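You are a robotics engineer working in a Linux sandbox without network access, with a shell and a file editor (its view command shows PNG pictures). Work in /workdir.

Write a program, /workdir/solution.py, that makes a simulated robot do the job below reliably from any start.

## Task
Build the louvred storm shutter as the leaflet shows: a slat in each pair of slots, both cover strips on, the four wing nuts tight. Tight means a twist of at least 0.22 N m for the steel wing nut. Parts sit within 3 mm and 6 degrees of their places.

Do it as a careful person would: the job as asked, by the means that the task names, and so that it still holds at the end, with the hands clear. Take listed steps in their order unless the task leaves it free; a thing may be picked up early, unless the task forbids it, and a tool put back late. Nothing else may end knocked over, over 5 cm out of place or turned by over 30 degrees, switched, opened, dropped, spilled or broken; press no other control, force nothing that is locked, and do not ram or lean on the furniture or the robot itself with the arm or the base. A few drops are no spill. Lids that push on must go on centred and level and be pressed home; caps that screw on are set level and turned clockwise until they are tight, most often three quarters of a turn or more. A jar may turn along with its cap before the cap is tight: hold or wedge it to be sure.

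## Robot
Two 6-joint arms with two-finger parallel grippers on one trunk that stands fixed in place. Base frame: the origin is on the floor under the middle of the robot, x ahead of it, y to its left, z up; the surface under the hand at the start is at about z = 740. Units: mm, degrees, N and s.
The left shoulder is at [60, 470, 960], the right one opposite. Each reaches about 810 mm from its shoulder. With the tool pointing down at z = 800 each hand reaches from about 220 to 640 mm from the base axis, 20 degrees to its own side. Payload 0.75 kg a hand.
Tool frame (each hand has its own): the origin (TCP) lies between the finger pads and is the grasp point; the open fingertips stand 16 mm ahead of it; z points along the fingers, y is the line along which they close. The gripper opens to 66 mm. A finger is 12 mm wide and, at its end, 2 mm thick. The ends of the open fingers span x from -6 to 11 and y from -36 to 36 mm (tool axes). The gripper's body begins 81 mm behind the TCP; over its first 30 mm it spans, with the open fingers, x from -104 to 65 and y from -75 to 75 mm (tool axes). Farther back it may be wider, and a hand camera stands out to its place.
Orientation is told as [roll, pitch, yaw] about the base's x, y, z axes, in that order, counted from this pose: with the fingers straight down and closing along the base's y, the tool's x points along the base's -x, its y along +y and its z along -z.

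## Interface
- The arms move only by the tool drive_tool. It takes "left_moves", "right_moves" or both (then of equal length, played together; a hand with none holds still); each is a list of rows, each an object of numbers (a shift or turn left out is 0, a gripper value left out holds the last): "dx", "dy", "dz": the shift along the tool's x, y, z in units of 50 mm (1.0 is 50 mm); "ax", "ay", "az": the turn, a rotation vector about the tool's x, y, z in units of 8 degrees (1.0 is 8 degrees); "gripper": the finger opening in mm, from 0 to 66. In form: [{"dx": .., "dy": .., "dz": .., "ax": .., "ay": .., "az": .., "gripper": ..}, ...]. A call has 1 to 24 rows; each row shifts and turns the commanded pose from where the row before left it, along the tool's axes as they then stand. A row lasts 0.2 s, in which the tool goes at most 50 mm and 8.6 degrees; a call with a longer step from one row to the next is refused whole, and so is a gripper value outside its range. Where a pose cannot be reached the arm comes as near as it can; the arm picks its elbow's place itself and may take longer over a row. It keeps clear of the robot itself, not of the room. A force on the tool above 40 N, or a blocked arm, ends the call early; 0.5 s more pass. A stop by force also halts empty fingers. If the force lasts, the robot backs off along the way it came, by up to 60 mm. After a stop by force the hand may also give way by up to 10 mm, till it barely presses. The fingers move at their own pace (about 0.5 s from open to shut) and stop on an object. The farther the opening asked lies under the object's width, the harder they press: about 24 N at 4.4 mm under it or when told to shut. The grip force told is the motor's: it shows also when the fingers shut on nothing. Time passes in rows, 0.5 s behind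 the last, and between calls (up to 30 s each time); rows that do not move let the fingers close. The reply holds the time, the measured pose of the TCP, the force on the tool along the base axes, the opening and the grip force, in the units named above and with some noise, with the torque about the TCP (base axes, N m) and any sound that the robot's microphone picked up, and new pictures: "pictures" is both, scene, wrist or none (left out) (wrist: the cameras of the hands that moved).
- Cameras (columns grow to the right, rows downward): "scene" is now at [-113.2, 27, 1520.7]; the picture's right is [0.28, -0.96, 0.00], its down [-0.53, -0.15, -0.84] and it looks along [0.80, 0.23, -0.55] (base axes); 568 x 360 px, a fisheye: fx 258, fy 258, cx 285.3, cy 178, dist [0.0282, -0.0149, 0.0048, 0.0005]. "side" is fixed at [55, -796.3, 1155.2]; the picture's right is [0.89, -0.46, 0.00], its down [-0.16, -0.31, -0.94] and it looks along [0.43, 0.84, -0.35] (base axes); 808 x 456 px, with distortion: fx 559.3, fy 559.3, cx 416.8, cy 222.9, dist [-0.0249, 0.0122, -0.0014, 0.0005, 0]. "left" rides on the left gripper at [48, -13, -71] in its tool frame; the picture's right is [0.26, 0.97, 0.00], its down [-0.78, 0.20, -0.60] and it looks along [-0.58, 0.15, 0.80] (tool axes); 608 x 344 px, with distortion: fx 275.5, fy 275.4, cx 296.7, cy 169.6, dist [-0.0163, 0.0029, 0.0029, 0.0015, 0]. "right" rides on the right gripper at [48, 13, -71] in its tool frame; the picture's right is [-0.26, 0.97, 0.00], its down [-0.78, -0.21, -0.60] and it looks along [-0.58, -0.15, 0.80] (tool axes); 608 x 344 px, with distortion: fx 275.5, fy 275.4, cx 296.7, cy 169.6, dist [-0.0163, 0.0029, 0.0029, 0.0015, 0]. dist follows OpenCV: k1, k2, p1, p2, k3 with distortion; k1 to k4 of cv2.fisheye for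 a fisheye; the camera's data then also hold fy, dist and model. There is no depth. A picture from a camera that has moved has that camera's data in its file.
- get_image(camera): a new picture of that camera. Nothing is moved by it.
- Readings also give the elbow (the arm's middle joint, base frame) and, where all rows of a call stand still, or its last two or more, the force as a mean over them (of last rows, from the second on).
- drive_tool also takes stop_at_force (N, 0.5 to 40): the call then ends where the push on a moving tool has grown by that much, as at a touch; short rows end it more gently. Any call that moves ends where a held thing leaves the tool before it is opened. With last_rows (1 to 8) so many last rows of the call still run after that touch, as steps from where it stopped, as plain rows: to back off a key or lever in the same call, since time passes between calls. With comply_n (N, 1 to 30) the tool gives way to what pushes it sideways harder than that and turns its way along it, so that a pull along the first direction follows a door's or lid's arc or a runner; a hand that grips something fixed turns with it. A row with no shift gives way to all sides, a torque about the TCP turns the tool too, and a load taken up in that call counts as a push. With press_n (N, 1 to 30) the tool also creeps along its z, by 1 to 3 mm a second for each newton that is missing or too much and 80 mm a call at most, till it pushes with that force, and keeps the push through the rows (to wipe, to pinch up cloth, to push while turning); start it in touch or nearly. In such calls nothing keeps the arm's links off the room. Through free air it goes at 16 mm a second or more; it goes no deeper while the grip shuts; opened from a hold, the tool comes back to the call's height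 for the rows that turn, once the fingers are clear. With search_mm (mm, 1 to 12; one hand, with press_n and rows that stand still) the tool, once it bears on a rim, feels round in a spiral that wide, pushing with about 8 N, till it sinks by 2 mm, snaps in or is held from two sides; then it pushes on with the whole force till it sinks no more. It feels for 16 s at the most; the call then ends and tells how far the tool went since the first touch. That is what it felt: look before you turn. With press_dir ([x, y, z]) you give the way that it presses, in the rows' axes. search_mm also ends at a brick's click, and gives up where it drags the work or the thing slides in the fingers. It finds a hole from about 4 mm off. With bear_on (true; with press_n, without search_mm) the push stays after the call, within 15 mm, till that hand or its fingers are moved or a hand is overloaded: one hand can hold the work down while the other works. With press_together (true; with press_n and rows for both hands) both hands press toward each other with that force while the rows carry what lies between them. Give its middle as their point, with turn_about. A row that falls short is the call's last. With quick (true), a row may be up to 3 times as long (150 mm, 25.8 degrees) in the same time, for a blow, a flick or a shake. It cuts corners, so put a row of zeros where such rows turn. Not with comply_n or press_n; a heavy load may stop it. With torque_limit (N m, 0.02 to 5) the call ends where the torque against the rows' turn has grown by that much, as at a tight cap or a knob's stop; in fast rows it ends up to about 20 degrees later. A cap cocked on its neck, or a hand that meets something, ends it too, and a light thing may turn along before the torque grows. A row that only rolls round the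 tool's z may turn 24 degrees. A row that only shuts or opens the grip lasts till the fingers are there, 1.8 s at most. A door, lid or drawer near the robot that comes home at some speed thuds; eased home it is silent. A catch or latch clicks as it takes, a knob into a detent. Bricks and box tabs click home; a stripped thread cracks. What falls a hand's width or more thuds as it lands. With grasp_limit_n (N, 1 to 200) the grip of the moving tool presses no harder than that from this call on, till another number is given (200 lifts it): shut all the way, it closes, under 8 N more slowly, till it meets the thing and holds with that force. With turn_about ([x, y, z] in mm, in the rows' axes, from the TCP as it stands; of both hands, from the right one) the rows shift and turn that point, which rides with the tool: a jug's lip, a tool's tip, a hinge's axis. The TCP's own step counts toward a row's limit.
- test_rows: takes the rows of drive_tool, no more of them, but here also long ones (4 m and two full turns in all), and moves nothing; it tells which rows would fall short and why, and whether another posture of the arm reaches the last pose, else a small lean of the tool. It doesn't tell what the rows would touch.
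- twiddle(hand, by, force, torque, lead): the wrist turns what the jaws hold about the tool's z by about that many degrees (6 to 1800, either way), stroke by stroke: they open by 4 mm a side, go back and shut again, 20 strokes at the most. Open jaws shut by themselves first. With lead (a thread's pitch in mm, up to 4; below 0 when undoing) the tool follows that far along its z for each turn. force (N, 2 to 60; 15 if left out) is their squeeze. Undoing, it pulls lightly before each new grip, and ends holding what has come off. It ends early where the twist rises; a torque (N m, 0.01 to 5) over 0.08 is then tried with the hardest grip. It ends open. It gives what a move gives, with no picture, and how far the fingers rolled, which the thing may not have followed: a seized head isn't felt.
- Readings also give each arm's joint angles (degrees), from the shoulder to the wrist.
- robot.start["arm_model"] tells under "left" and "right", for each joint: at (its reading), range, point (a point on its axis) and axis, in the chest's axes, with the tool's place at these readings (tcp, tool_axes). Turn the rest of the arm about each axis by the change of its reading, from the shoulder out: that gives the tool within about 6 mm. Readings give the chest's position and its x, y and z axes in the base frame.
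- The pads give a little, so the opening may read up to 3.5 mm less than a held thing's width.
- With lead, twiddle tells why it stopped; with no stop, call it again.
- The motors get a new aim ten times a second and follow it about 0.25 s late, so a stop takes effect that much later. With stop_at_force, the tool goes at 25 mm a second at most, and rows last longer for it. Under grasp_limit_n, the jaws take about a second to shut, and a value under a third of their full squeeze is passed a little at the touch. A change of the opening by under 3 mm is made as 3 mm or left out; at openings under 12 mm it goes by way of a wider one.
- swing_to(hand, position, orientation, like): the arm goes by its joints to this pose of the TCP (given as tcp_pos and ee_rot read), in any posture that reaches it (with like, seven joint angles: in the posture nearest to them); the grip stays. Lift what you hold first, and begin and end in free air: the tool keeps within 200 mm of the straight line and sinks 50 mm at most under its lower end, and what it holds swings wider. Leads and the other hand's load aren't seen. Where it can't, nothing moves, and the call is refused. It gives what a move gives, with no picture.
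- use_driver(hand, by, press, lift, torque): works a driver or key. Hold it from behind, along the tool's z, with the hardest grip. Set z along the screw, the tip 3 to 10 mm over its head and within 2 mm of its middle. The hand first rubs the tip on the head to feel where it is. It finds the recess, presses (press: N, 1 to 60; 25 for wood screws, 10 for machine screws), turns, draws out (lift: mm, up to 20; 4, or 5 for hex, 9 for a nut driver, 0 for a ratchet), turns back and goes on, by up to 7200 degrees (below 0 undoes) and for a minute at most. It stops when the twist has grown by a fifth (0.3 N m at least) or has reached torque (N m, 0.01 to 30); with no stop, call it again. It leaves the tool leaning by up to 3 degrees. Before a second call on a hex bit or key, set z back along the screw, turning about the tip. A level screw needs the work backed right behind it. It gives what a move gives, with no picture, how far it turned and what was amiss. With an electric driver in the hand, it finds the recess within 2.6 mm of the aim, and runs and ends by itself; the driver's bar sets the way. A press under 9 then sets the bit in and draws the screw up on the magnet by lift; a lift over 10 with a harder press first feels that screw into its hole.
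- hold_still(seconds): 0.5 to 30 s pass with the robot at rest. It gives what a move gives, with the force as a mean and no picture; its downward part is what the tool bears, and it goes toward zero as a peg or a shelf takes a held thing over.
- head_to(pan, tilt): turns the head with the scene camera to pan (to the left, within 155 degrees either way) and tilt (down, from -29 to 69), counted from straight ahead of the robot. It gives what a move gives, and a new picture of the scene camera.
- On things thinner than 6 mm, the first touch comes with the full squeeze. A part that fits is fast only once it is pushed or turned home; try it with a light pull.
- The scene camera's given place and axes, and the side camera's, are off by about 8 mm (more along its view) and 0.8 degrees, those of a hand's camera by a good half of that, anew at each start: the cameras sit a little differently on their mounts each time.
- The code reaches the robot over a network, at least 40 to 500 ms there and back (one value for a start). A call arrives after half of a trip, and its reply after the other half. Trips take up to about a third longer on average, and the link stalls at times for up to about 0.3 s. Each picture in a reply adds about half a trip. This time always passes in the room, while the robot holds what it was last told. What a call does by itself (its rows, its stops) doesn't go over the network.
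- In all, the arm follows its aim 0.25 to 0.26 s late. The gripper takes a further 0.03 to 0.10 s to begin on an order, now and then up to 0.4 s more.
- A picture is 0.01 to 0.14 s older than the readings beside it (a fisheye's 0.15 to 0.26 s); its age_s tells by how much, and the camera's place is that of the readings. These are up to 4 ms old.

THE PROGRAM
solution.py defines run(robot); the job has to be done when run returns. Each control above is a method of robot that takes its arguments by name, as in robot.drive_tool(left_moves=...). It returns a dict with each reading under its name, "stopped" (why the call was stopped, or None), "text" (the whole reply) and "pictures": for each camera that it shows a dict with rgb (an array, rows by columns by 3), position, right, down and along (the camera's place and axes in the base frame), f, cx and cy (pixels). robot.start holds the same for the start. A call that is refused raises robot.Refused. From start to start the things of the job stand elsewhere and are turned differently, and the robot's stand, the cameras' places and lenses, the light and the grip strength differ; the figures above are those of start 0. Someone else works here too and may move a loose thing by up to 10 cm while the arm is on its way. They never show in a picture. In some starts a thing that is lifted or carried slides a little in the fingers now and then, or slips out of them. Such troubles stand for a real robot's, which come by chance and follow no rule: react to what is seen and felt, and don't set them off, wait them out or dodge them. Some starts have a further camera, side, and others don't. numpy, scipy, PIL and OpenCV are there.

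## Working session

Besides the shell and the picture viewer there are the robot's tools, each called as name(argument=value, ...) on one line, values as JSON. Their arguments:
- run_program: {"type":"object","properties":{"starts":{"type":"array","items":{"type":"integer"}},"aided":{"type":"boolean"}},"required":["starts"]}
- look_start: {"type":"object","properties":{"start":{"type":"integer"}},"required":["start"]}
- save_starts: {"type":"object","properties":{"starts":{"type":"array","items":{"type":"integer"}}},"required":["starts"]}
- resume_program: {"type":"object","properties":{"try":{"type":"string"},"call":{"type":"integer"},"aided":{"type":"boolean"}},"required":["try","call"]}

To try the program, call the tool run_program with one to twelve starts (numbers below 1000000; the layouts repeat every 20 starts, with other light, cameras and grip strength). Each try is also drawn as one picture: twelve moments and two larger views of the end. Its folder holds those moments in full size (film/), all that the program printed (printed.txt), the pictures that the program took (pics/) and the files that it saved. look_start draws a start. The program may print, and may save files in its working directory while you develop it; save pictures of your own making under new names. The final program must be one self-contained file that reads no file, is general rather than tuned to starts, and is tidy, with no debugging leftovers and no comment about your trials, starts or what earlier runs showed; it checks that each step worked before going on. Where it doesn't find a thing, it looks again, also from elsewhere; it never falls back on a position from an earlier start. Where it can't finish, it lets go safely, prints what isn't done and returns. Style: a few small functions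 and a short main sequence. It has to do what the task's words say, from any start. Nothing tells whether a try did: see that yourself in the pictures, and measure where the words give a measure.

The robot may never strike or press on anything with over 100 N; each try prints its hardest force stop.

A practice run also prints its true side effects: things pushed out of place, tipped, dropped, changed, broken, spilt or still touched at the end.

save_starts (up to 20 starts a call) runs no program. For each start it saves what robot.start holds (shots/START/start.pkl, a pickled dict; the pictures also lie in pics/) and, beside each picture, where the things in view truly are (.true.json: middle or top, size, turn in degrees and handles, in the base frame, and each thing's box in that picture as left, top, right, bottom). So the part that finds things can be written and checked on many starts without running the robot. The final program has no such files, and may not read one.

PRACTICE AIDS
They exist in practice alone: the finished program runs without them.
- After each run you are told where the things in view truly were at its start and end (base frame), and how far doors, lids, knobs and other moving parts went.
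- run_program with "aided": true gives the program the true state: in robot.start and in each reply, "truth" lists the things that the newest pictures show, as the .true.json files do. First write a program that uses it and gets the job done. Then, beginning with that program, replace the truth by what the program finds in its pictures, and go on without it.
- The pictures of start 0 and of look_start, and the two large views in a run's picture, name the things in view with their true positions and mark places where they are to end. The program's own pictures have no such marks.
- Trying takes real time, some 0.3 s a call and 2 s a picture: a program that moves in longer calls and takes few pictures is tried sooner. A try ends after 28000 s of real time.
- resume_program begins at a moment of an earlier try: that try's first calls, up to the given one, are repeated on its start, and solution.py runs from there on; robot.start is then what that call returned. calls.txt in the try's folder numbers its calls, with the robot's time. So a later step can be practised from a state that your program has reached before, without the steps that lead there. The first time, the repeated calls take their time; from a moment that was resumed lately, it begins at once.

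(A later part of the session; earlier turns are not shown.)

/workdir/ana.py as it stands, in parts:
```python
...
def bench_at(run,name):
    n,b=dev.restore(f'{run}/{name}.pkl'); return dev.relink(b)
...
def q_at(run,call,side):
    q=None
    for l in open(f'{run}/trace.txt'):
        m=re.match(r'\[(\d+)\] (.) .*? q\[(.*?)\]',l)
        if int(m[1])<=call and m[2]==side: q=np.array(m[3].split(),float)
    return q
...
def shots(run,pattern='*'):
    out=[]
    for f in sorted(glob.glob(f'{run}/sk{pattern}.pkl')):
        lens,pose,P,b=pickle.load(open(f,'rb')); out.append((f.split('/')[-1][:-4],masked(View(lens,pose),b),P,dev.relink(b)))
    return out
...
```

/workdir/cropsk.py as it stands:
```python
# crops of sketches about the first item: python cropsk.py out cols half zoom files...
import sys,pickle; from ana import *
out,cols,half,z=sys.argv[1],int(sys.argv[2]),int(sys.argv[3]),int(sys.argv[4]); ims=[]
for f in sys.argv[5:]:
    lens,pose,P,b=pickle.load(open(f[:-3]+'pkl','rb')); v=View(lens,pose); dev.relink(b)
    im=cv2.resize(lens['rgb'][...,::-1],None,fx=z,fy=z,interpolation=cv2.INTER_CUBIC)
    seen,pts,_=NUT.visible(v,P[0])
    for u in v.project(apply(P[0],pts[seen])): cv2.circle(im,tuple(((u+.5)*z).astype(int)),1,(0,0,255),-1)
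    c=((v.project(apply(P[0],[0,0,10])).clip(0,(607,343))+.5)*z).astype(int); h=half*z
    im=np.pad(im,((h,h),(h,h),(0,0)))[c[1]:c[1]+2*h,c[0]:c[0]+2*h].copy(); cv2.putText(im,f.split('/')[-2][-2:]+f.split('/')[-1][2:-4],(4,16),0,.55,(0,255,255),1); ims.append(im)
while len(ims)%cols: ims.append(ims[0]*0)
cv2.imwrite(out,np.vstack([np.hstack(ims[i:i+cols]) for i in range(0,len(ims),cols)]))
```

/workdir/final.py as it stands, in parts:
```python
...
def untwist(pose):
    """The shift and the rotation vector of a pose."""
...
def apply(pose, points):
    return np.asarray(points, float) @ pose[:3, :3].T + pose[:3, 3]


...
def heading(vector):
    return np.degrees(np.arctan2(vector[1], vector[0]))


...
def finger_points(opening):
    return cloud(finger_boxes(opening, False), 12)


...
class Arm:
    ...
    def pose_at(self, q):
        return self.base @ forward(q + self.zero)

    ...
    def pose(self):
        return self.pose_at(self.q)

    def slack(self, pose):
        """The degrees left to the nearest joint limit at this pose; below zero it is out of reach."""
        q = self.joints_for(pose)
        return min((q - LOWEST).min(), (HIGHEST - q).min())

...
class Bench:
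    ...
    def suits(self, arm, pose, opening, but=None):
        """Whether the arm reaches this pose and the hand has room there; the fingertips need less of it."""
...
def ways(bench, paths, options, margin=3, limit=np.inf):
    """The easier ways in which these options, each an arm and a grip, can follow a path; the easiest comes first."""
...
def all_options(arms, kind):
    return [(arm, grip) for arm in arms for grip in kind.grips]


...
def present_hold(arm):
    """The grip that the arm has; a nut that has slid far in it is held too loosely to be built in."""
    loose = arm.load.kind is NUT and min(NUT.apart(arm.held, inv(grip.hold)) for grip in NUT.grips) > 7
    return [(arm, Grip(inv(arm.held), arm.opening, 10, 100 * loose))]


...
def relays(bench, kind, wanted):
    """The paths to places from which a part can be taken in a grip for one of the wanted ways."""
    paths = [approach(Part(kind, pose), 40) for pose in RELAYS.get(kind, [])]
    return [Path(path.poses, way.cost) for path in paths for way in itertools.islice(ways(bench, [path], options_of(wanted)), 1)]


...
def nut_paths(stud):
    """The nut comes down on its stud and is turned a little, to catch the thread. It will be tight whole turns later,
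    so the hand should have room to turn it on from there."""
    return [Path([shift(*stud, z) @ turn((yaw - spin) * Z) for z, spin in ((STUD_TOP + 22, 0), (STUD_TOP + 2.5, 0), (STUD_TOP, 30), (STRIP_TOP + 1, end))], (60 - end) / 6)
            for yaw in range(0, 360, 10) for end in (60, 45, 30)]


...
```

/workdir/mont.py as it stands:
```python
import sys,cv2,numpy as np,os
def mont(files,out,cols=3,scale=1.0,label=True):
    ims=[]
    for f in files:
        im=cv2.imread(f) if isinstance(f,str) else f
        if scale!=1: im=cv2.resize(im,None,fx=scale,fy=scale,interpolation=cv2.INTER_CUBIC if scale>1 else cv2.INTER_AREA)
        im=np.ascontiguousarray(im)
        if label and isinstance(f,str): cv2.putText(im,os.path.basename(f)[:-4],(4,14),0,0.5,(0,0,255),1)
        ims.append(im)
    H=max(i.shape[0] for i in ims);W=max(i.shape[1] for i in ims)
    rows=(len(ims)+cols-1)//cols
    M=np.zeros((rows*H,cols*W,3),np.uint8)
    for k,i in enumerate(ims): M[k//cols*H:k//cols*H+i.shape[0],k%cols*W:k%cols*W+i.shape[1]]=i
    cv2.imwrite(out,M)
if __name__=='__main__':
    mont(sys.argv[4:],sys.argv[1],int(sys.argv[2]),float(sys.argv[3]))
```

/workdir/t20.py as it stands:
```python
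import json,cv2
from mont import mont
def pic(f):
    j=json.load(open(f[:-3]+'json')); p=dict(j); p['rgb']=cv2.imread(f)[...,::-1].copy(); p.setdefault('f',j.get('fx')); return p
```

```bash
cd /workdir; export OMP_NUM_THREADS=1 OPENBLAS_NUM_THREADS=1; cat > t47.py <<'E'
from ana import *
for run,pat,stud in (('runs/034_start37','139*',(-108,120)),('runs/034_start38','14[34]*',(108,-120))):
    name,v,P,b=shots(run,pat)[-1]
    arm=next(a for a in b.arms if a.load)
    print(name,arm.name,'held',untwist(inv(arm.held)@inv(FINGERTIP)), present_hold(arm)[0][1].cost)
    good=list(ways(b,nut_paths(stud),all_options(b.arms,NUT)))
    r=relays(b,NUT,good); print(len(good),len(r),len(list(ways(b,r,present_hold(arm),1.5))))
    g=present_hold(arm)[0][1]
    for p in r[:6]:
        t=p.poses[-1]@g.pose; print(round(arm.slack(t),1), apply(t,finger_points(12))[:,2].min().round(1), b.suits(arm,t,g.opening))
E
python t47.py; awk -F'[][]' '$2>=1380 && $2<=1400' runs/034_start37/log.txt | cut -c1-190;  awk -F'[][]' '$2>=1416 && $2<=1445' runs/034_start38/log.txt | cut -c1-190
```

```text
sk1395_103 left held [-14.93   0.38  -3.88  -0.02  12.83   0.18] 100
822 54 0
31.4 50.3 False
33.3 50.3 False
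35.3 50.3 False
31.5 50.3 False
26.2 50.3 False
18.6 50.3 False
sk1439_103 right held [-21.61   0.82   6.86   0.09 -62.93   0.42] 100
722 54 0
22.0 57.7 False
10.0 57.7 False
-3.6 57.7 False
-33.0 57.7 False
4.1 57.7 False
17.5 57.7 False
[1388] hold wing nut left False [  8.52  -1.03  -5.7    0.11 -13.34   0.29] 47 0.9 0.98 other 52 0.32 47 0.9
[1392] hold wing nut left False [ -4.38  -0.02   5.37   0.07 -27.5   -0.68] 96 0.39 0.46 other 53 0.65 96 0.39
[1395] hold wing nut left True [  6.67  -0.86  -5.15   0.41 -13.25  -0.02] 56 0.58 0.71 other 56 0.58 52 0.94
[1396] frame [ 1.94  0.43  0.09  0.01 -0.   -0.02] 163 0.33
[1396] FAILED fit_nut (-108, 120) there is no place to lay the wing nut for another grip
[1396] FAILED fit_nut (-108, 120) there is no place to lay the wing nut for another grip
[1396] FAILED fit_nut (-108, 120) there is no place to lay the wing nut for another grip
[1396] FAILED fit_nut (-108, 120) there is no place to lay the wing nut for another grip
[1396] FAILED fit_nut (-108, 120) there is no place to lay the wing nut for another grip
[1416] carry [-0.43 -1.27 -0.63  0.03  0.22 -0.44] [ 0.6  0.1 -1.3]
[1416] FAILED fit_nut (108, -120) the wing nut does not catch its thread
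[1425] hold wing nut right False [-10.9    0.17  13.29  -0.7   45.03  -0.15] 112 0.54 0.61 other 55 0.34 112 0.54
[1428] hold wing nut right False [-11.31   0.62  13.19  -0.76  46.44  -0.43] 159 0.54 0.57 other 79 0.36 159 0.54
[1433] hold wing nut right False [-11.13   0.54  13.26  -0.68  46.84  -0.35] 158 0.59 0.61 other 91 0.41 158 0.59
[1436] hold wing nut right False [-12.61  -0.66  13.88   0.22  48.63   0.29] 140 0.55 0.57 other 117 0.45 140 0.55
[1439] hold wing nut right True [-12.44  -1.58  14.06   0.3   48.87   0.28] 151 0.58 0.59 other 151 0.58 76 0.93
[1440] frame [ 3.48 -0.19 -0.17  0.02 -0.01 -0.  ] 218 0.14
[1440] FAILED fit_nut (108, -120) there is no place to lay the wing nut for another grip
[1440] FAILED fit_nut (108, -120) there is no place to lay the wing nut for another grip
[1440] FAILED fit_nut (108, -120) there is no place to lay the wing nut for another grip
[1440] FAILED fit_nut (108, -120) there is no place to lay the wing nut for another grip
```

```bash
cd /workdir; awk -F'[][]' '$2>=1535' runs/034_start33/log.txt | cut -c1-170 | head -30; echo; awk -F'[][]' '$2>=1599' runs/034_start26/log.txt | cut -c1-170 | head -30; awk -F'[][]' '$2>=1536 && $2<=1547' runs/034_start33/trace.txt | cut -c1-200; ls runs/034_start33/sk15[34]* runs/034_start26/sk16*jpg
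```

```text
right_tcp_pos: [286.5, -551.4, 11
[1535] checkpoint step12 1535
[1541] last look wing nut [ 0.38 -0.33  0.   -0.   -0.    1.73] 77 0.89 0.94 grip [  17.35    0.     10.21   21.94   -0.   -178.66] 16.59
[1545] down [ 6.76 -1.92 -8.14  0.04  0.75 -0.02] [-2.1 -0.8  6.8]
[1546] FAILED fit_nut (-108, -120) the fingers miss the wing nut
[1546] checkpoint presurvey3 1546
[1611] found [0, 0, 1]
[1611] checkpoint survey3 1611
[1615] last look wing nut [ 0.98 -0.66  0.   -0.   -0.    1.62] 72 0.85 0.92 grip [  17.35    0.     10.21   21.94   -0.   -178.66] 16.44
[1624] down [  5.7   -1.7  -10.06   0.03   0.83   0.45] [-0.6  0.4  7.7]
[1625] FAILED fit_nut (-108, -120) the fingers miss the wing nut
[1625] checkpoint presurvey4 1625
[1689] found [0, 0, 1]
[1689] checkpoint survey4 1689
[1693] last look wing nut [-0.14 -0.28  0.   -0.   -0.    1.98] 78 0.87 0.93 grip [  17.35    0.     10.21   21.94   -0.   -178.66] 16.81
[1699] down [ 6.18 -0.02 -9.54 -0.51  0.82  0.19] [-1.2  0.9  6.7]
[1700] FAILED fit_nut (-108, -120) the fingers miss the wing nut
[1700] checkpoint presurvey5 1700
[1764] found [0, 0, 1]
[1764] checkpoint survey5 1764
[1768] last look wing nut [ 0.65 -0.49  0.   -0.   -0.    2.51] 76 0.86 0.93 grip [  17.35    0.     10.21   21.94   -0.   -178.66] 16.4
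[1772] down [ 6.61  0.09 -8.83 -0.49  0.84  0.07] [-2.3  0.5  7.8]
[1773] FAILED fit_nut (-108, -120) the fingers miss the wing nut
[1773] checkpoint presurvey6 1773
[1837] found [0, 0, 1]
[1837] checkpoint survey6 1837
[1841] last look wing nut [ 0.03 -0.32  0.   -0.   -0.    0.88] 72 0.85 0.92 grip [  17.35    0.     10.21   21.94   -0.   -178.66] 16.88
[1848] down [ 7.1   1.42 -7.57 -0.48  0.74  0.07] [-2.4 -0.1  5. ]
[1849] FAILED fit_nut (-108, -120) the fingers miss the wing nut
[1849] checkpoint presurvey7 1849

[1599] checkpoint step12 1599
[1606] last look wing nut [ 0.1  -0.23  0.   -0.   -0.    0.95] 48 0.48 0.56 grip [-14.43   0.     5.69   0.   -35.    -0.  ] 4.08
[1613] down [-0.42 -0.93 -0.85  0.26 -0.03 -0.15] [-0.7 -0.6  1.9]
[1620] grip wing nut right [ 1.22 -0.33 -0.02  0.18  0.27 -0.2 ] 0.0 22.2 [-3.4  0.6  0.8]
[1622] FAILED fit_nut (-108, -120) the fingers miss the wing nut
[1622] checkpoint presurvey2 1622
[1687] found [0, 0, 1]
[1687] checkpoint survey2 1687
[1691] last look wing nut [ 1.24 -0.24  0.   -0.    0.   -0.2 ] 28 0.43 0.44 grip [ -14.43    0.      5.69   54.13   -0.   -171.67] 4.18
[1695] down [-0.39 -0.66 -0.75  0.01 -0.23 -0.5 ] [-3.9  0.1  1.7]
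[1697] grip wing nut right [ 0.35  0.54  0.11 -0.07 -0.01 -0.27] 0.0 23.6 [-0.6  0.2  0.4]
[1699] FAILED fit_nut (-108, -120) the fingers miss the wing nut
[1699] checkpoint presurvey3 1699
[1763] found [0, 0, 0]
[1763] checkpoint survey3 1763
[1763] FAILED fit_nut (-108, -120) no wing nut is within reach
[1763] checkpoint presurvey4 1763
[1825] found [0, 0, 1]
[1825] checkpoint survey4 1825
[1825] FAILED fit_nut (-108, -120) no wing nut is within reach
[1825] checkpoint presurvey5 1825
[1887] found [0, 0, 1]
[1887] checkpoint survey5 1887
[1892] last look wing nut [ 1.37  0.27 -0.   -0.    0.    0.22] 44 0.4 0.52 grip [  0.     0.    10.35  32.85  32.85 -85.58] 19.07
[1895] down [-1.27 -1.5  -0.68 -0.06 -0.21  0.35] [-4.3 -0.4  2.5]
[1902] grip wing nut right [-4.12 -0.28  1.5   0.05 -0.21  0.35] 24.0 30.1 [-0.7 -0.5  1.5]
[1904] FAILED fit_nut (-108, -120) the fingers miss the wing nut
[1904] checkpoint presurvey6 1904
[1968] found [0, 0, 1]
[1968] checkpoint survey6 1968
[1536] l n2 gNone q[-53.9 31.7 83.94 0.34 65.85 43.05] e[ 0.01 0.67 0.76 -0.01 -0.5 -0.08] p[-102.2 134.8 114.7] low99 F[ 0.7 -0.6 -1.3] M[-0.07, -0.02, 0.01] o15.3
[1537] l n16 gNone q[ 19.95 -25.14 104.92 0.22 95.31 -0.23] e[-0.38 0.25 -0.45 0.39 0.16 0. ] p[-156.9 603.6 372. ] low355 F[1.7 0.1 1.7] M[0.0, -0.04, -0.04] o15.3
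[1538] r n16 gNone q[ 29.15 59.71 32.82 5.21 76.76 143.85] e[-0.02 -1.6 2.47 -0.08 -0.77 -0.44] p[ 158.9 -102.4 112.7] low97 F[-4.5 -1.8 0.8] M[-0.07, -0.01, 0.0] o66.0
[1539] r n2 gNone q[ 28.81 61.12 35.72 5.34 72.24 143.49] e[ 0.29 -1.19 0.65 -0.11 -0.38 0.44] p[ 162.2 -105.1 83.2] low67 F[-0.1 -0.1 1.6] M[-0.01, 0.03, 0.0] o66.0
[1542] r n2 g13.5 q[ 28.78 61.71 35.48 5.58 72.79 143.34] e[ 0.26 -0.6 0.41 0.13 0.17 0.29] p[ 159.9 -105.7 77.8] low62 F[-4.7 -2.3 1.1] M[0.04, -0.05, -0.02] o13.3
[1543] r n3 gNone q[ 28.77 64.24 36.2 5.97 69.19 141.05] e[ 0.06 -0.82 0.6 -0.08 0.08 0.51] p[ 161.9 -104.2 48.5] low33 F[-4.2 -2.2 0.3] M[0.01, 0.06, -0.05] o13.3
[1544] r n1 gNone q[ 28.77 64.15 35.74 5.99 69.62 140.81] e[ 0. -0.08 0.33 0.02 0.41 0.27] p[ 162.4 -103.7 51.8] low36 F[-4. -1.1 -0.6] M[0.06, -0.02, -0.01] o13.3
[1545] r n7 gNone q[ 29.02 65.89 35.77 6.5 67.04 140.52] e[ 0.26 -1.36 -0.57 0.42 0.55 0.41] p[163.6 -98.8 34.4] low19 F[-2.1 -0.8 6.8] M[-0.24, 0.31, -0.11] o13.3
[1546] r n4 gNone q[ 28.68 62.9 35.2 5.52 71.63 141.42] e[ 0.21 0.85 0.79 -0.06 -0.11 0.02] p[ 162.5 -106. 67.2] low51 F[ 3. 2. -1.1] M[0.04, -0.01, 0.04] o13.3
[1547] r n4 gNone q[ 28.7 60.89 30.15 5.13 79.01 142.35] e[ 0.04 0.72 0.93 0.06 -0.19 -0.48] p[ 161. -106.8 114. ] low98 F[ 0.8 0.6 -1.3] M[0.02, -0.03, -0.01] o13.3
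runs/034_start26/sk1606_98.jpg
runs/034_start26/sk1691_99.jpg
runs/034_start33/sk1541_105.jpg
runs/034_start33/sk1541_105.pkl
```

```bash
cd /workdir; export OMP_NUM_THREADS=1 OPENBLAS_NUM_THREADS=1; python cropsk.py v/a.png 4 60 3 runs/034_start26/sk1606_98.jpg runs/034_start26/sk1691_99.jpg runs/034_start26/sk1892*.jpg runs/034_start33/sk1541_105.jpg runs/034_start37/sk139[25]*.jpg runs/034_start38/sk143[69]*.jpg; python mont.py v/b.png 2 0.6 runs/034_start26/sk1606_98.jpg runs/034_start33/sk1541_105.jpg
```

```text
(no output)
```

View /workdir/v/a.png

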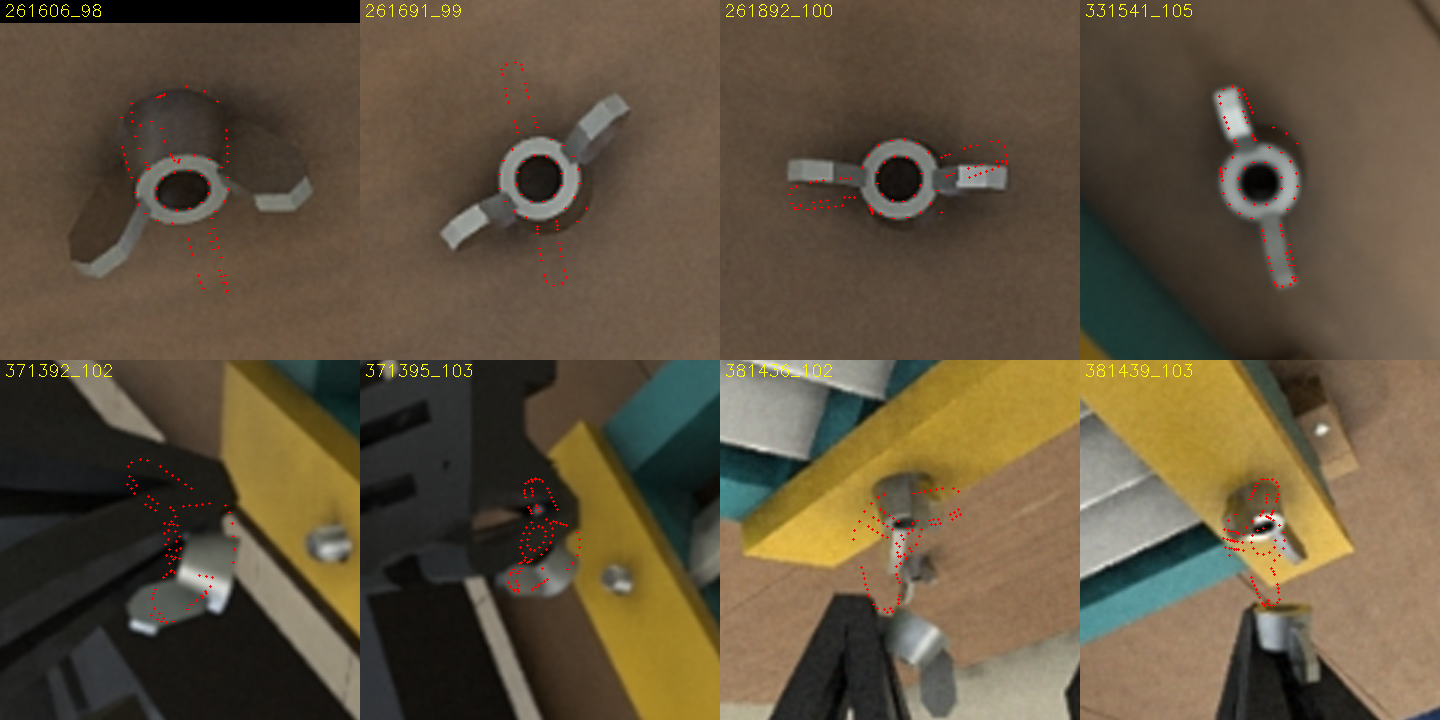

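View /workdir/v/b.png

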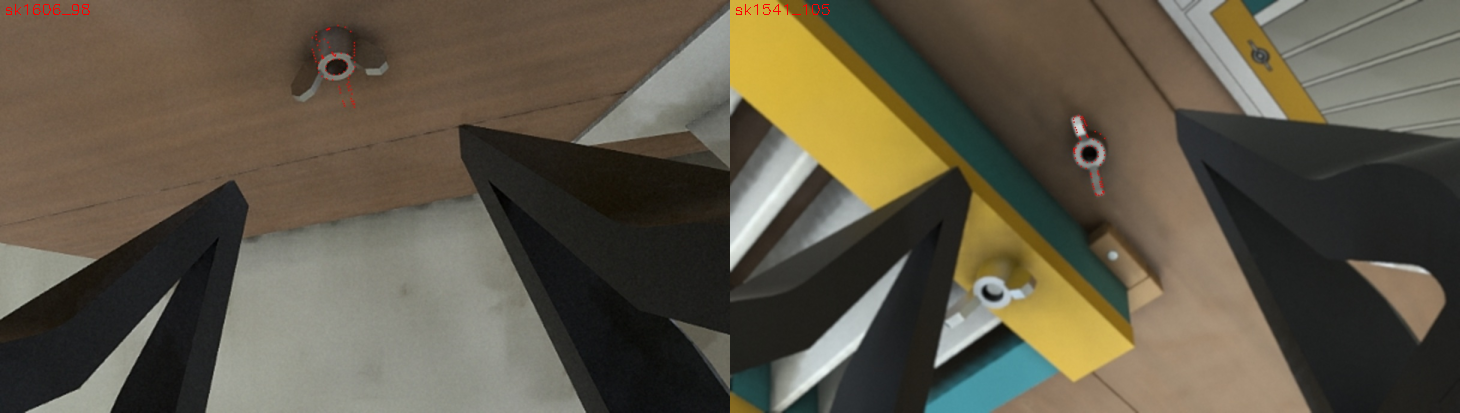

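```bash
cd /workdir; export OMP_NUM_THREADS=1 OPENBLAS_NUM_THREADS=1; cat > t48.py <<'E'
from ana import *
run='runs/034_start33'
b=bench_at(run,'presurvey3'); a=b.right
for call in (1545,1624,1699):
    T=a.pose_at(q_at(run,call,'r'))
    for p in b.built[-3:]:
        if norm(p.pose[:2,3]-(108,-120))<1:
            for pt in ((18,0,19),(-18,0,19),(0,0,12)): print(call,apply(inv(T),apply(b.frame@p.pose,pt)))
    pts=apply(T,finger_points(13)); 
    print('gap',[ (p.kind.name,gap(pts,[(b.frame@p.pose,p.kind.boxes)]).round(1)) for p in b.built[-5:]], heading(b.built[-2].pose[:2,0]))
E
python t48.py; grep -n "on stud" runs/034_start33/log.txt | cut -c1-140;  python mont.py v/b.png 2 0.6 runs/034_start38/sk1436_102.jpg runs/034_start37/sk1392_102.jpg runs/034_start38/sk1142_90.jpg runs/034_start38/sk1146_91.jpg
```

```text
1545 [-34.76 -58.93 -50.35]
1545 [-25.94 -24.1  -48.05]
1545 [-32.13 -41.51 -42.43]
gap [('cover strip', np.float64(2.9)), ('cover strip', np.float64(205.9)), ('wing nut', np.float64(180.1)), ('wing nut', np.float64(2.8)), ('wing nut', np.float64(300.0))] 170.5454020734582
1624 [-34.47 -59.02 -48.57]
1624 [-25.29 -24.29 -46.23]
1624 [-31.67 -41.64 -40.63]
gap [('cover strip', np.float64(2.8)), ('cover strip', np.float64(205.9)), ('wing nut', np.float64(181.4)), ('wing nut', np.float64(1.8)), ('wing nut', np.float64(301.0))] 170.5454020734582
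1699 [-34.66 -60.36 -49.63]
1699 [-25.6  -25.62 -46.96]
1699 [-31.92 -43.05 -41.53]
gap [('cover strip', np.float64(4.3)), ('cover strip', np.float64(206.9)), ('wing nut', np.float64(181.5)), ('wing nut', np.float64(2.2)), ('wing nut', np.float64(302.1))] 170.5454020734582
217:[936] on stud [ 0.64 -0.28  0.24 -0.46  0.57  0.18] 62.74 140.47 164 0.93 0.96
240:[1054] on stud [ 1.65 -0.12 -7.59 -0.07  0.56 -2.71] 55.16 137.76 161 0.92 0.93
262:[1125] on stud [ 0.91  0.76 -0.26 -0.15 -0.14 -0.49] 62.24 160.04 161 0.94 0.95
280:[1274] on stud [   0.65    0.29   -6.87   -0.29    0.04 -109.7 ] 55.37 50.35 141 0.82 0.9
285:[1300] on stud [ -0.32   0.57  -1.13  -0.05   0.26 120.2 ] 54.24 170.55 145 0.81 0.84
316:[1451] on stud [ -1.23  -1.22  -0.16  -1.34  -0.16 178.76] 62.34 79.11 159 0.88 0.89
328:[1521] on stud [ 0.15 -0.26 -7.13  0.32 -0.09  9.88] 55.22 88.99 168 0.91 0.95
```

View /workdir/v/b.png

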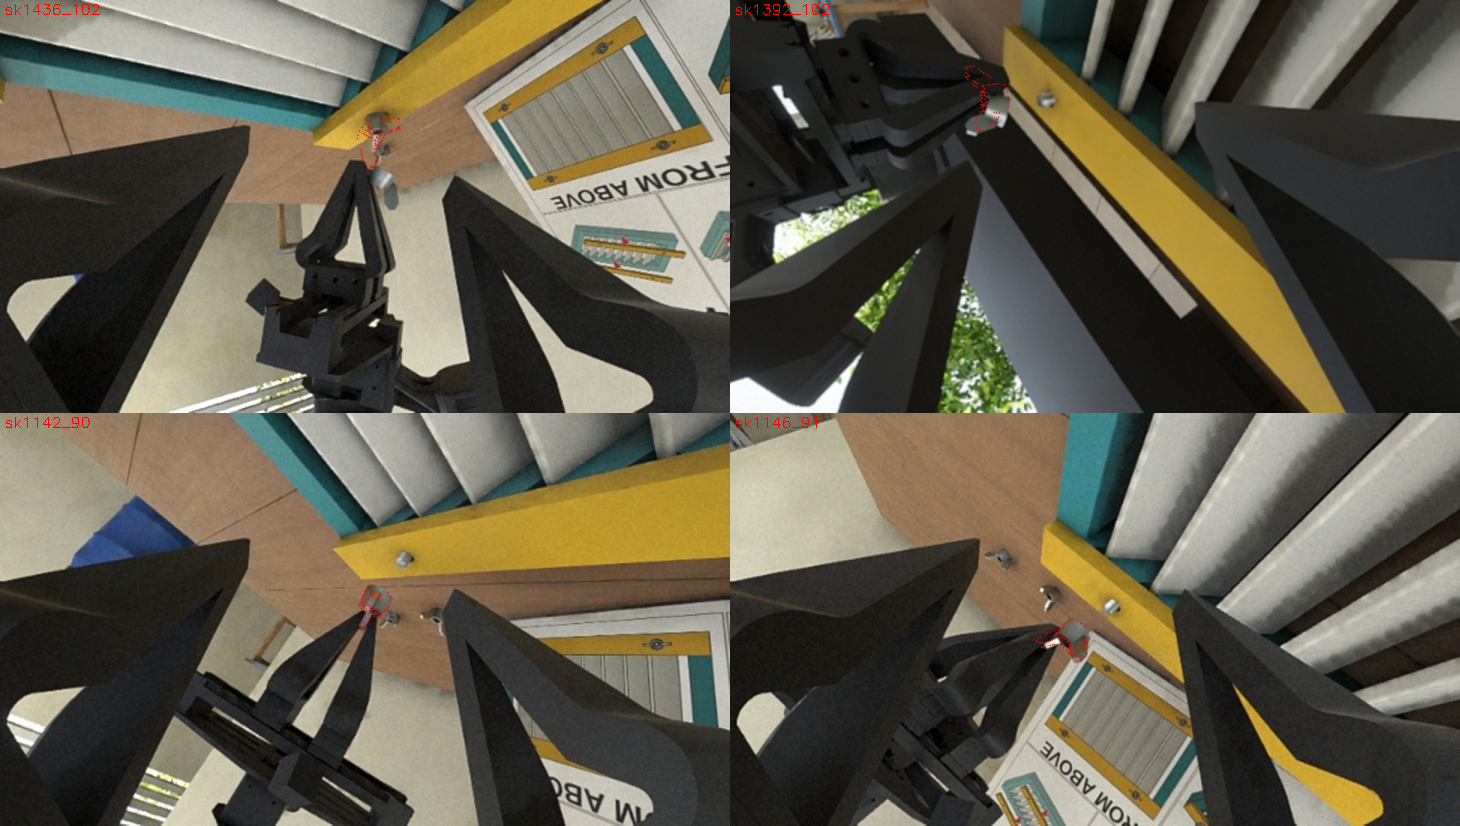

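```bash
cd /workdir; awk '/checkpoint step7/{f=1} f' runs/034_start39/log.txt | cut -c1-170 | head -90; ls runs/034_start39/sk0[89]*.jpg runs/034_start39/sk1*.jpg | tr '\n' ' '; grep -h "seated" runs/034_start*/log.txt | grep -v NOT | awk '{print $3, $NF}' | sort | awk '{k=$1; b=int($2*10); c[k" "b]++} END{for(i in c) print i, c[i]}' | sort
```

```text
[878] checkpoint step7 878
[884] last look cover strip [ 0.84  0.12  0.   -0.   -0.    0.11] 109 0.3 1.0 grip [ 0.    0.    5.22  0.   33.    0.  ] 3.12
[889] down [ 1.03 -1.59 -1.71  0.19  0.13 -0.04] [-1.3 -0.7  0.8]
[892] grip cover strip right [ 0.28 -0.61  0.2   0.14  0.22  0.04] 35.4 24.0 [ 1.5 -0.2  0.1]
[905] hold cover strip right True [-0.24  0.57  0.11 -0.22  0.07 -0.49] 376 0.87 0.89 other 376 0.87 378 0.88
[909] laid [-0.64  1.1   0.54  0.33  0.03  0.15] [-3.9 -4.4  2.4]
[916] last look cover strip [-0.64 -0.47  0.   -0.    0.   -0.1 ] 117 1.0 1.0 grip [ -50.      0.      4.53   37.42   -0.   -176.07] 4.48
[921] down [ 1.15  0.81 -0.61  0.09  0.35  0.32] [ 0.1 -0.3  0.9]
[928] grip cover strip left [-0.96 -0.02  0.81  0.38  0.   -0.02] 35.4 24.6 [ 2.  -1.6  0. ]
[939] hold cover strip left True [ 0.28  0.38 -0.33 -0.59  0.11  0.35] 346 0.85 0.86 other 346 0.85 351 0.86
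[940] frame [ 1.01  0.89 -0.01  0.02  0.   -0.13] 368 0.76
[944] mouth None True [ 0.34 -0.1  -0.12 -0.13  0.    0.06]
[945] carry [-0.24  1.04  1.81 -0.05 -0.01  0.04] [-2.3  2.   1.5]
[946] carry [-0.82  0.54  0.55  0.04 -0.02  0.06] [-0.6  0.6  2.1]
[954] hold cover strip left True [-0.24  0.34  0.03 -0.1  -0.08 -0.14] 418 0.91 0.91 other 418 0.91 418 0.91
[955] in [-0.19  0.24  0.28 -0.04 -0.05  0.22]
[964] frame [ 1.79 -0.03  0.08 -0.02 -0.01 -0.18] 130 0.64
[964] seated cover strip [ 0.58 -2.39  0.62 -0.5   0.27  0.44] 298 0.97
[969] frame [ 0.79  1.43 -0.33  0.01 -0.   -0.02] 226 0.5
[969] seated cover strip [ 0.06 -0.74  0.48 -0.07 -0.05  0.02] 290 0.93
[969] checkpoint step8 969
[975] last look cover strip [-0.31  0.06  0.    0.    0.    0.1 ] 109 0.3 1.0 grip [   0.      0.      5.22   51.12   -0.   -172.59] 4.12
[980] down [ 1.88  0.59 -0.89 -0.11  0.32 -0.46] [-3.7 -0.7  0.8]
[987] grip cover strip right [-0.17  0.25  0.3   0.03  0.04 -0.03] 35.4 23.8 [0.1 0.  1. ]
[1000] hold cover strip right False [-0.95 -0.05 -0.92  0.53 -0.21  0.12] 357 0.55 0.85 other 370 0.45 357 0.55
[1003] hold cover strip right True [-0.11 -0.25  0.23 -0.85 -0.11 -0.44] 563 0.55 0.89 other 563 0.55 567 0.62
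[1005] frame [ 1.11  0.77  0.04 -0.05 -0.04  0.19] 537 0.81
[1010] mouth None True [ 0.01 -0.29 -0.83 -0.22 -0.14 -0.07]
[1011] carry [ 0.24 -1.15  2.08 -0.29 -0.14 -0.1 ] [-2.2 -2.2  2.2]
[1012] carry [ 1.13 -1.81 10.77 -0.63 -0.53  0.01] [-3.8 -6.9 10.2]
[1020] hold cover strip right False [ 1.25  0.18  0.18  0.99 -4.27  0.19] 339 0.75 0.91 other 245 0.62 339 0.75
[1023] hold cover strip right True [ 1.21 -0.02 -0.32  0.81 -4.13 -0.02] 506 0.78 0.93 other 506 0.78 511 0.81
[1025] in [ 0.85 -2.92 10.94 -0.15  3.31  0.5 ]
[1026] carry [-1.5  -0.16 -3.93 -0.04  0.59 -0.26] [ 2.6  2.6 -1.7]
[1026] FAILED fit_strip -108 the cover strip does not go onto its studs
[1035] hold cover strip right True [-0.37  0.57  0.52  0.23 -0.09 -0.43] 379 0.89 0.95 other 379 0.89 379 0.89
[1036] frame [ 0.11  1.26  0.22 -0.01 -0.01  0.07] 312 0.68
[1051] mouth None False [-0.38 -0.8  -0.42 -0.17 -0.01 -0.07]
[1052] carry [-0.49 -0.87 -1.53 -0.07  0.17 -0.08] [-1.5 -1.   0.2]
[1053] carry [-0.05 -1.13  0.84 -0.22 -0.04 -0.06] [-0.8 -1.3  1.5]
[1059] hold cover strip right True [-1.19 -0.69  0.53  0.04 -0.    0.32] 320 0.88 0.97 other 320 0.88 315 0.91
[1060] in [-0.31 -0.31 -0.98 -0.01 -0.14 -0.38]
[1066] frame [-3.22  0.53  0.07 -0.01 -0.01  0.07] 202 0.75
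[1066] seated cover strip [ 1.86 -3.28  3.45  0.65 -0.77 -0.13] 231 0.85
[1069] frame [-3.22 -0.09  0.12 -0.01  0.    0.12] 41 0.0
[1069] seated cover strip [-0.41 -2.58 -1.56  0.93  0.54  0.06] 238 1.0
[1069] NOT SEATED
[1079] frame [-3.3  -0.11  0.1  -0.03  0.01  0.2 ] 147 0.16
[1079] seated cover strip [-0.75 -0.97  0.02  0.31  0.24 -0.03] 129 0.39
[1083] frame [-3.24  0.44 -0.    0.   -0.   -0.02] 136 0.32
[1083] seated cover strip [ 0.39 -2.92  1.32  0.28 -0.42 -0.03] 243 0.99
[1083] NOT SEATED
[1095] frame [-5.53  0.63  0.07 -0.01 -0.    0.02] 224 0.82
[1095] seated cover strip [ 2.32 -4.7   3.05  0.43 -0.58 -0.08] 221 0.82
[1099] frame [-5.38  0.72  0.2  -0.01 -0.   -0.03] 192 0.12
[1099] seated cover strip [-1.22 -2.62  2.94  0.94 -0.17 -0.2 ] 253 0.92
[1099] NOT SEATED
[1107] FAILED fit_strip -108 the cover strip does not sit in its place
[1107] checkpoint presurvey1 1107
[1171] found [0, 0, 4]
[1171] checkpoint survey1 1171
[1171] FAILED fit_strip -108 no cover strip is within reach
[1171] checkpoint presurvey2 1171
[1234] found [0, 0, 4]
[1234] checkpoint survey2 1234
[1234] FAILED fit_strip -108 no cover strip is within reach
[1234] checkpoint presurvey3 1234
[1297] found [0, 0, 4]
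[1297] checkpoint survey3 1297
[1297] FAILED fit_strip -108 no cover strip is within reach
[1297] checkpoint presurvey4 1297
[1360] found [0, 0, 4]
[1360] checkpoint survey4 1360
[1360] FAILED fit_strip -108 no cover strip is within reach
runs/034_start39/sk0804_78.jpg runs/034_start39/sk0813_79.jpg runs/034_start39/sk0819_80.jpg runs/034_start39/sk0833_81.jpg runs/034_start39/sk0836_82.jpg runs/034_start39/sk0853_83.jpg runs/034_start39/sk0856_84.jpg runs/034_start39/sk0866_85.jpg runs/034_start39/sk0869_86.jpg runs/034_start39/sk0878_87.jpg runs/034_start39/sk0884_88.jpg runs/034_start39/sk0900_89.jpg runs/034_start39/sk0905_90.jpg runs/034_start39/sk0916_91.jpg runs/034_start39/sk0936_92.jpg runs/034_start39/sk0939_93.jpg runs/034_start39/sk0950_94.jpg runs/034_start39/sk0954_95.jpg runs/034_start39/sk0964_96.jpg runs/034_start39/sk0969_97.jpg runs/034_start39/sk0975_98.jpg runs/034_start39/sk0996_99.jpg runs/034_start39/sk1000_100.jpg runs/034_start39/sk1003_101.jpg runs/034_start39/sk1016_102.jpg runs/034_start39/sk1020_103.jpg runs/034_start39/sk1023_104.jpg runs/034_start39/sk1032_105.jpg runs/034_start39/sk1035_106.jpg runs/034_start39/sk1056_107.jpg runs/034_start39/sk1059_108.jpg runs/034_start39/sk1066_109.jpg runs/034_start39/sk1069_110.jpg runs/034_start39/sk1079_111.jpg runs/034_start39/sk1083_112.jpg runs/034_start39/sk1095_113.jpg runs/034_start39/sk1099_114.jpg cover 10 1
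cover 3 1
cover 8 5
cover 9 28
slat 10 91
slat 4 5
slat 5 4
slat 6 3
slat 7 1
slat 9 2
```

```bash
cd /workdir; awk -F'[][]' '$2>=1937 && $2<=1968' runs/034_start20/log.txt | cut -c1-150; awk -F'[][]' '$2>=1061 && $2<=1094' runs/034_start34/log.txt | cut -c1-150;  awk -F'[][]' '$2>=1231 && $2<=1254' runs/034_start22/log.txt | cut -c1-150; awk -F'[][]' '$2>=1652 && $2<=1681' runs/034_start22/log.txt | cut -c1-150
```

```text
[1937] frame [ 2.57 -0.07 -0.06 -0.   -0.   -0.02] 118 0.08
[1937] on stud [  1.38  -0.34  -7.23   0.21   0.54 -17.2 ] 55.08 152.86 169 1.0 1.0
[1937] wing left 20 [-17.   0.   3.   0.  -0. 180.] 3.5 0.34
[1945] down [-2.5   0.88 -0.02 -0.18 -0.69  0.51] [ 1.1 -0.3  0.4]
[1951] grip wing nut left [-0.28  0.51 -0.   -0.26 -0.09  0.59] 2.3 31.9 [1.9 0.5 0.7]
[1952]   tw [ 0.    0.55 -0.18 -0.09 -0.11 -0.51] 2.4 31.4 0.1 0.12 [1.6 0.5 0.3]
[1953]   tw [-0.01  1.32 -0.16 -0.01 -0.09 -0.81] 2.5 31.2 0.25 0.28 [-2.   2.6  1.3]
[1954]   tw [ 0.13  2.25  0.05  0.07 -0.07 -1.1 ] 2.8 31.8 0.22 0.27 [-0.4  3.   2.3]
[1955]   tw [ 0.2   2.84  0.01 -0.24  0.08 -1.01] 3.1 31.7 0.23 0.28 [-1.3  3.7  1.5]
[1956]   tw [ 0.26  3.59  0.02 -0.15 -0.   -1.3 ] 3.4 31.8 0.2 0.29 [1.7 4.  4.7]
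[1957]   tw [ 0.54  4.2  -0.08 -0.18 -0.58 -1.66] 3.5 32.2 0.21 0.3 [5.3 1.9 0. ]
[1958]   tw [ 0.75  3.35  0.13 -0.16 -0.43 -1.27] 3.8 31.9 0.19 0.31 [3.2 4.9 1. ]
[1959]   tw [ 0.82  3.94  0.22 -0.24 -0.09 -1.18] 4.1 32.2 0.18 0.26 [2.1 3.4 0.5]
[1960]   tw [ 0.89  4.48  0.21 -0.32 -0.16 -1.18] 4.3 32.5 0.18 0.28 [ 6.6  0.8 -0.6]
[1961]   tw [ 1.06  5.21  0.19 -0.5  -0.24 -1.77] 4.4 31.6 0.16 0.28 [ 8.2  0.9 -2.5]
[1962]   tw [ 1.28  5.66  0.1  -0.59 -0.6  -1.74] 4.6 32.1 0.19 0.31 [ 9.3 -0.6 -5.4]
[1963]   tw [ 1.46  6.26 -0.01 -0.65 -0.58 -1.94] 4.8 31.9 0.18 0.33 [11.6 -0.6 -5.8]
[1964]   tw [ 1.48  6.95  0.2  -0.71 -0.74 -1.83] 5.0 31.6 0.18 0.34 [12.8 -1.6 -4.8]
[1965]   tw [ 1.68  7.1   0.18 -1.07 -1.01 -1.81] 5.0 32.3 0.15 0.33 [14.3 -2.7 -5.1]
[1966]   tw [ 1.9   7.61  0.16 -1.22 -0.89 -2.22] 5.2 32.1 0.14 0.32 [15.  -3.3 -8.6]
[1967]   tw [ 2.3   8.01  0.25 -1.56 -1.15 -1.9 ] 5.3 31.6 0.06 0.26 [16.4 -4.3 -7.9]
[1968]   tw [ 2.44  8.47  0.26 -1.59 -1.13 -2.  ] 5.5 32.1 0.08 0.31 [ 17.1  -3.2 -10.2]
[1061] frame [ 1.7  -0.14  0.1  -0.02  0.01 -0.02] 159 0.4
[1061] on stud [-0.92  0.61 -7.18 -0.43 -0.35  5.56] 55.11 155.43 164 0.95 0.97
[1061] wing left 20 [ 16.18   0.     4.01  21.94  -0.   178.66] 3.5 2.41
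[1068] down [ 2.04  1.34  0.92 -0.3  -0.48  0.05] [-1.7  1.1  1.2]
[1075] grip wing nut left [ 1.03  0.71 -0.64 -0.36  0.21  0.26] 2.4 30.8 [ 1.2 -1.   0.3]
[1076]   tw [ 0.7  -1.52 -0.89 -0.08  0.31 -0.43] 2.7 31.0 0.15 0.15 [-7.7  3.   1. ]
[1077]   tw [ 0.51 -2.13 -0.86 -0.01  0.39 -0.33] 2.7 31.6 0.24 0.24 [-6.8  3.   2.1]
[1078]   tw [-0.04 -2.8  -0.54  0.17  0.48 -0.14] 3.1 31.1 0.27 0.28 [-10.7   4.    3.1]
[1079]   tw [-0.16 -3.4  -0.43  0.32  0.28 -0.14] 3.4 30.4 0.24 0.28 [-2.5 -1.3  3.7]
[1080]   tw [-0.24 -4.09 -0.42  0.25  0.37  0.25] 3.7 31.3 0.27 0.3 [-8.5  2.2  0.9]
[1081]   tw [-0.45 -4.69 -0.49  0.45  0.28  0.05] 4.1 30.7 0.3 0.34 [-9.3  1.8  1.9]
[1082]   tw [-0.64 -5.32 -0.42  0.46  0.68  0.35] 4.4 31.4 0.27 0.32 [-9.8  2.1  1.4]
[1083]   tw [-0.9  -5.84 -0.26  0.45  0.59  0.55] 4.8 31.1 0.28 0.34 [-13.8   3.7   4.4]
[1084]   tw [-0.93 -6.17 -0.15  0.67  0.6   0.45] 5.1 30.7 0.28 0.34 [-14.3   4.4   4. ]
[1085]   tw [-1.23 -6.69 -0.06  0.96  0.82  0.65] 5.4 30.6 0.27 0.34 [-17.2   5.8   6.4]
[1086]   tw [-1.45 -7.15  0.02  1.23  0.95  0.74] 5.4 31.1 0.26 0.35 [-17.4   4.6   6.3]
[1087]   tw [-1.86 -7.5   0.16  1.6   1.37  0.84] 5.8 31.4 0.22 0.32 [-21.4   7.2   7.8]
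[1088]   tw [-2.28 -7.93  0.37  1.81  1.2   0.65] 6.1 31.6 0.21 0.32 [-24.1   8.4  10. ]
[1089]   tw [-2.47 -8.45  0.42  1.74  0.92  0.95] 6.5 31.2 0.29 0.4 [-23.    8.3   7.7]
[1090]   tw [-2.69 -8.99  0.51  1.89  1.25  0.95] 6.8 30.6 0.21 0.32 [-22.8   8.5   7.5]
[1091]   tw [-3.24 -9.02  0.9   2.69  1.4   1.15] 7.1 31.2 0.18 0.35 [-28.5   9.5  10.1]
[1092]   tw [-3.61 -9.29  1.13  2.91  1.53  0.96] 7.1 30.7 0.21 0.39 [-32.5  12.7  11.3]
[1093]   tw [-4.13 -9.45  1.19  3.04  1.57  1.26] 7.5 30.7 0.15 0.35 [-33.8  12.6  12.1]
[1094] STOP drive_tool stopped in row 1 (left hand): the force on the tool passed its limit at 40 N (the readings are from after the stop); the comman
[1094] SHORT left m after the stop); the commanded pose is now the measured one
[1094] FAILED fit_nut (108, 120) the left arm is stopped: stopped in row 1 (left hand): the force on the tool passed its limit at 40 N (the readings a
[1094] checkpoint presurvey1 1094
[1231] frame [-1.64  0.47  0.32 -0.03 -0.    0.2 ] 125 0.43
[1231] on stud [-0.89 -0.92 -6.86  0.37 -0.18  6.56] 55.34 145.88 148 0.84 0.89
[1231] wing left 9 [ 13.72   0.     6.32  64.51  -0.   168.04] 3.5 13.15
[1237] down [ 0.86  0.85 -1.1  -0.31 -0.04  0.41] [ 1.4 -0.1  0.6]
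[1244] grip wing nut left [ 2.74  0.31  0.78 -0.02  0.34 -0.19] 2.3 33.2 [-1.5  1.7 -1.2]
[1245]   tw [ 2.38 -0.03  0.8  -0.42  0.34 -0.11] 2.3 32.5 0.1 0.14 [-6.3  2.9  0.9]
[1246]   tw [ 2.07 -0.58  0.9  -0.15  0.59 -0.09] 2.3 32.6 0.25 0.28 [-9.6  6.2  1.6]
[1247]   tw [ 1.83 -1.25  1.11 -0.11  0.55  0.15] 2.7 32.6 0.22 0.28 [-10.3   5.4   2.8]
[1248]   tw [ 1.95 -1.54  0.92  0.2   0.79  0.26] 3.1 33.4 0.2 0.27 [-11.    6.2   2.7]
[1249]   tw [ 1.9  -2.24  0.99  0.04  0.66  0.22] 3.5 33.1 0.24 0.34 [-12.7   5.8   5. ]
[1250]   tw [ 1.94 -3.07  1.32  0.27  0.81  0.26] 3.9 33.5 0.22 0.32 [-13.8   7.3   4.9]
[1251]   tw [ 2.03 -3.45  1.65  0.87  0.63  0.31] 4.3 32.6 0.24 0.36 [-15.2   8.1   5.1]
[1252]   tw [ 1.47 -3.98  1.8   0.89  1.2   0.22] 4.3 32.9 0.17 0.33 [-18.6   9.9   6.2]
[1253]   tw [ 1.56 -4.54  1.83  1.15  1.15  0.37] 4.7 33.6 0.22 0.41 [-18.9   8.9   7.2]
[1652] frame [-3.65 -0.28 -0.06  0.   -0.01  0.09] 195 0.16
[1652] on stud [ -0.99  -2.17  -1.68   0.89   0.55 -77.86] 55.71 40.54 167 0.89 0.93
[1652] wing right 20 [-15.08   0.     5.1    0.   -28.    -0.  ] 3.5 4.45
[1657] down [ 0.62  0.17  0.58 -0.04  0.19  0.05] [0.7 0.1 0.9]
[1663] grip wing nut right [-0.21 -0.02 -0.22 -0.08 -0.   -0.04] 2.3 32.8 [-1.5  0.  -0.8]
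[1664]   tw [ 0.33 -1.73 -0.35 -0.03  0.21 -0.31] 2.3 32.9 0.17 0.21 [ 2.4 -0.4  0.4]
[1665]   tw [ 0.29 -2.19 -0.58  0.38 -0.29 -0.08] 2.7 33.4 0.26 0.32 [ 4.4 -0.2 -0.9]
[1666]   tw [ 0.03 -2.74 -0.7   0.47  0.02  0.19] 2.7 33.2 0.26 0.28 [-3.4 -3.9  0.2]
[1667]   tw [-0.21 -3.51 -0.36  0.41 -0.04 -0.08] 3.1 32.6 0.27 0.32 [-2.1 -4.6  7.2]
[1668]   tw [-0.32 -4.1  -0.3   0.5  -0.11  0.18] 3.5 32.8 0.25 0.31 [-0.1 -3.7  4.9]
[1669]   tw [-0.65 -4.77 -0.23  0.59 -0.26  0.44] 3.5 33.1 0.24 0.29 [-0.7 -3.6  0. ]
[1670]   tw [-0.84 -5.29 -0.16  0.78  0.01  0.55] 4.3 32.7 0.22 0.26 [-4.4 -5.8  2. ]
[1671]   tw [-0.98 -5.8  -0.02  0.86 -0.11  0.37] 4.3 32.8 0.23 0.28 [-4.9 -6.4  2.8]
[1672]   tw [-0.87 -6.    0.15  0.95  0.08  0.65] 4.7 32.8 0.25 0.3 [-6.4 -7.1  3.5]
[1673]   tw [-1.83 -6.22  0.43  1.07  0.08  0.75] 4.7 33.1 0.22 0.29 [-5.9 -7.8  3.2]
[1674]   tw [-2.01 -6.59  0.54  1.15  0.08  0.95] 5.1 33.2 0.21 0.27 [-6.9 -7.3  3.5]
[1675]   tw [-2.16 -7.01  0.78  1.26  0.3   0.61] 5.1 33.5 0.18 0.25 [-8.3 -8.4  4.6]
[1676]   tw [-2.44 -7.44  0.97  1.33  0.41  1.  ] 5.5 32.3 0.14 0.23 [-8.9 -9.7  3.9]
[1677]   tw [-2.76 -7.86  1.06  1.34  0.32  1.02] 5.5 33.1 0.19 0.29 [-10.5 -10.6   4.9]
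[1678]   tw [-2.55 -8.21  1.34  1.69  0.36  1.13] 5.1 32.4 0.07 0.19 [-12.  -11.6   5.7]
[1679]   tw [-0.84 -9.47  0.81  2.7   1.3   0.99] 0.0 27.8 -0.09 0.08 [-23.5 -16.8  11. ]
[1680] STOP drive_tool stopped in row 1 (right hand): the held thing left the tool; the commanded pose is now the measured one
[1680]   tw [ -1.   -10.63   0.7    1.88   1.47  -1.14] 0.0 26.3 -0.06 -0.07 [-2.6 -0.4  4.6]
[1681] STOP drive_tool stopped in row 1 (right hand): the force on the tool passed its limit at 41 N (the readings are from after the stop); the comma
[1681] SHORT right m after the stop); the commanded pose is now the measured one
[1681] FAILED fit_nut (108, -120) the right arm is stopped: stopped in row 1 (right hand): the force on the tool passed its limit at 41 N (the reading
[1681] checkpoint presurvey1 1681
```

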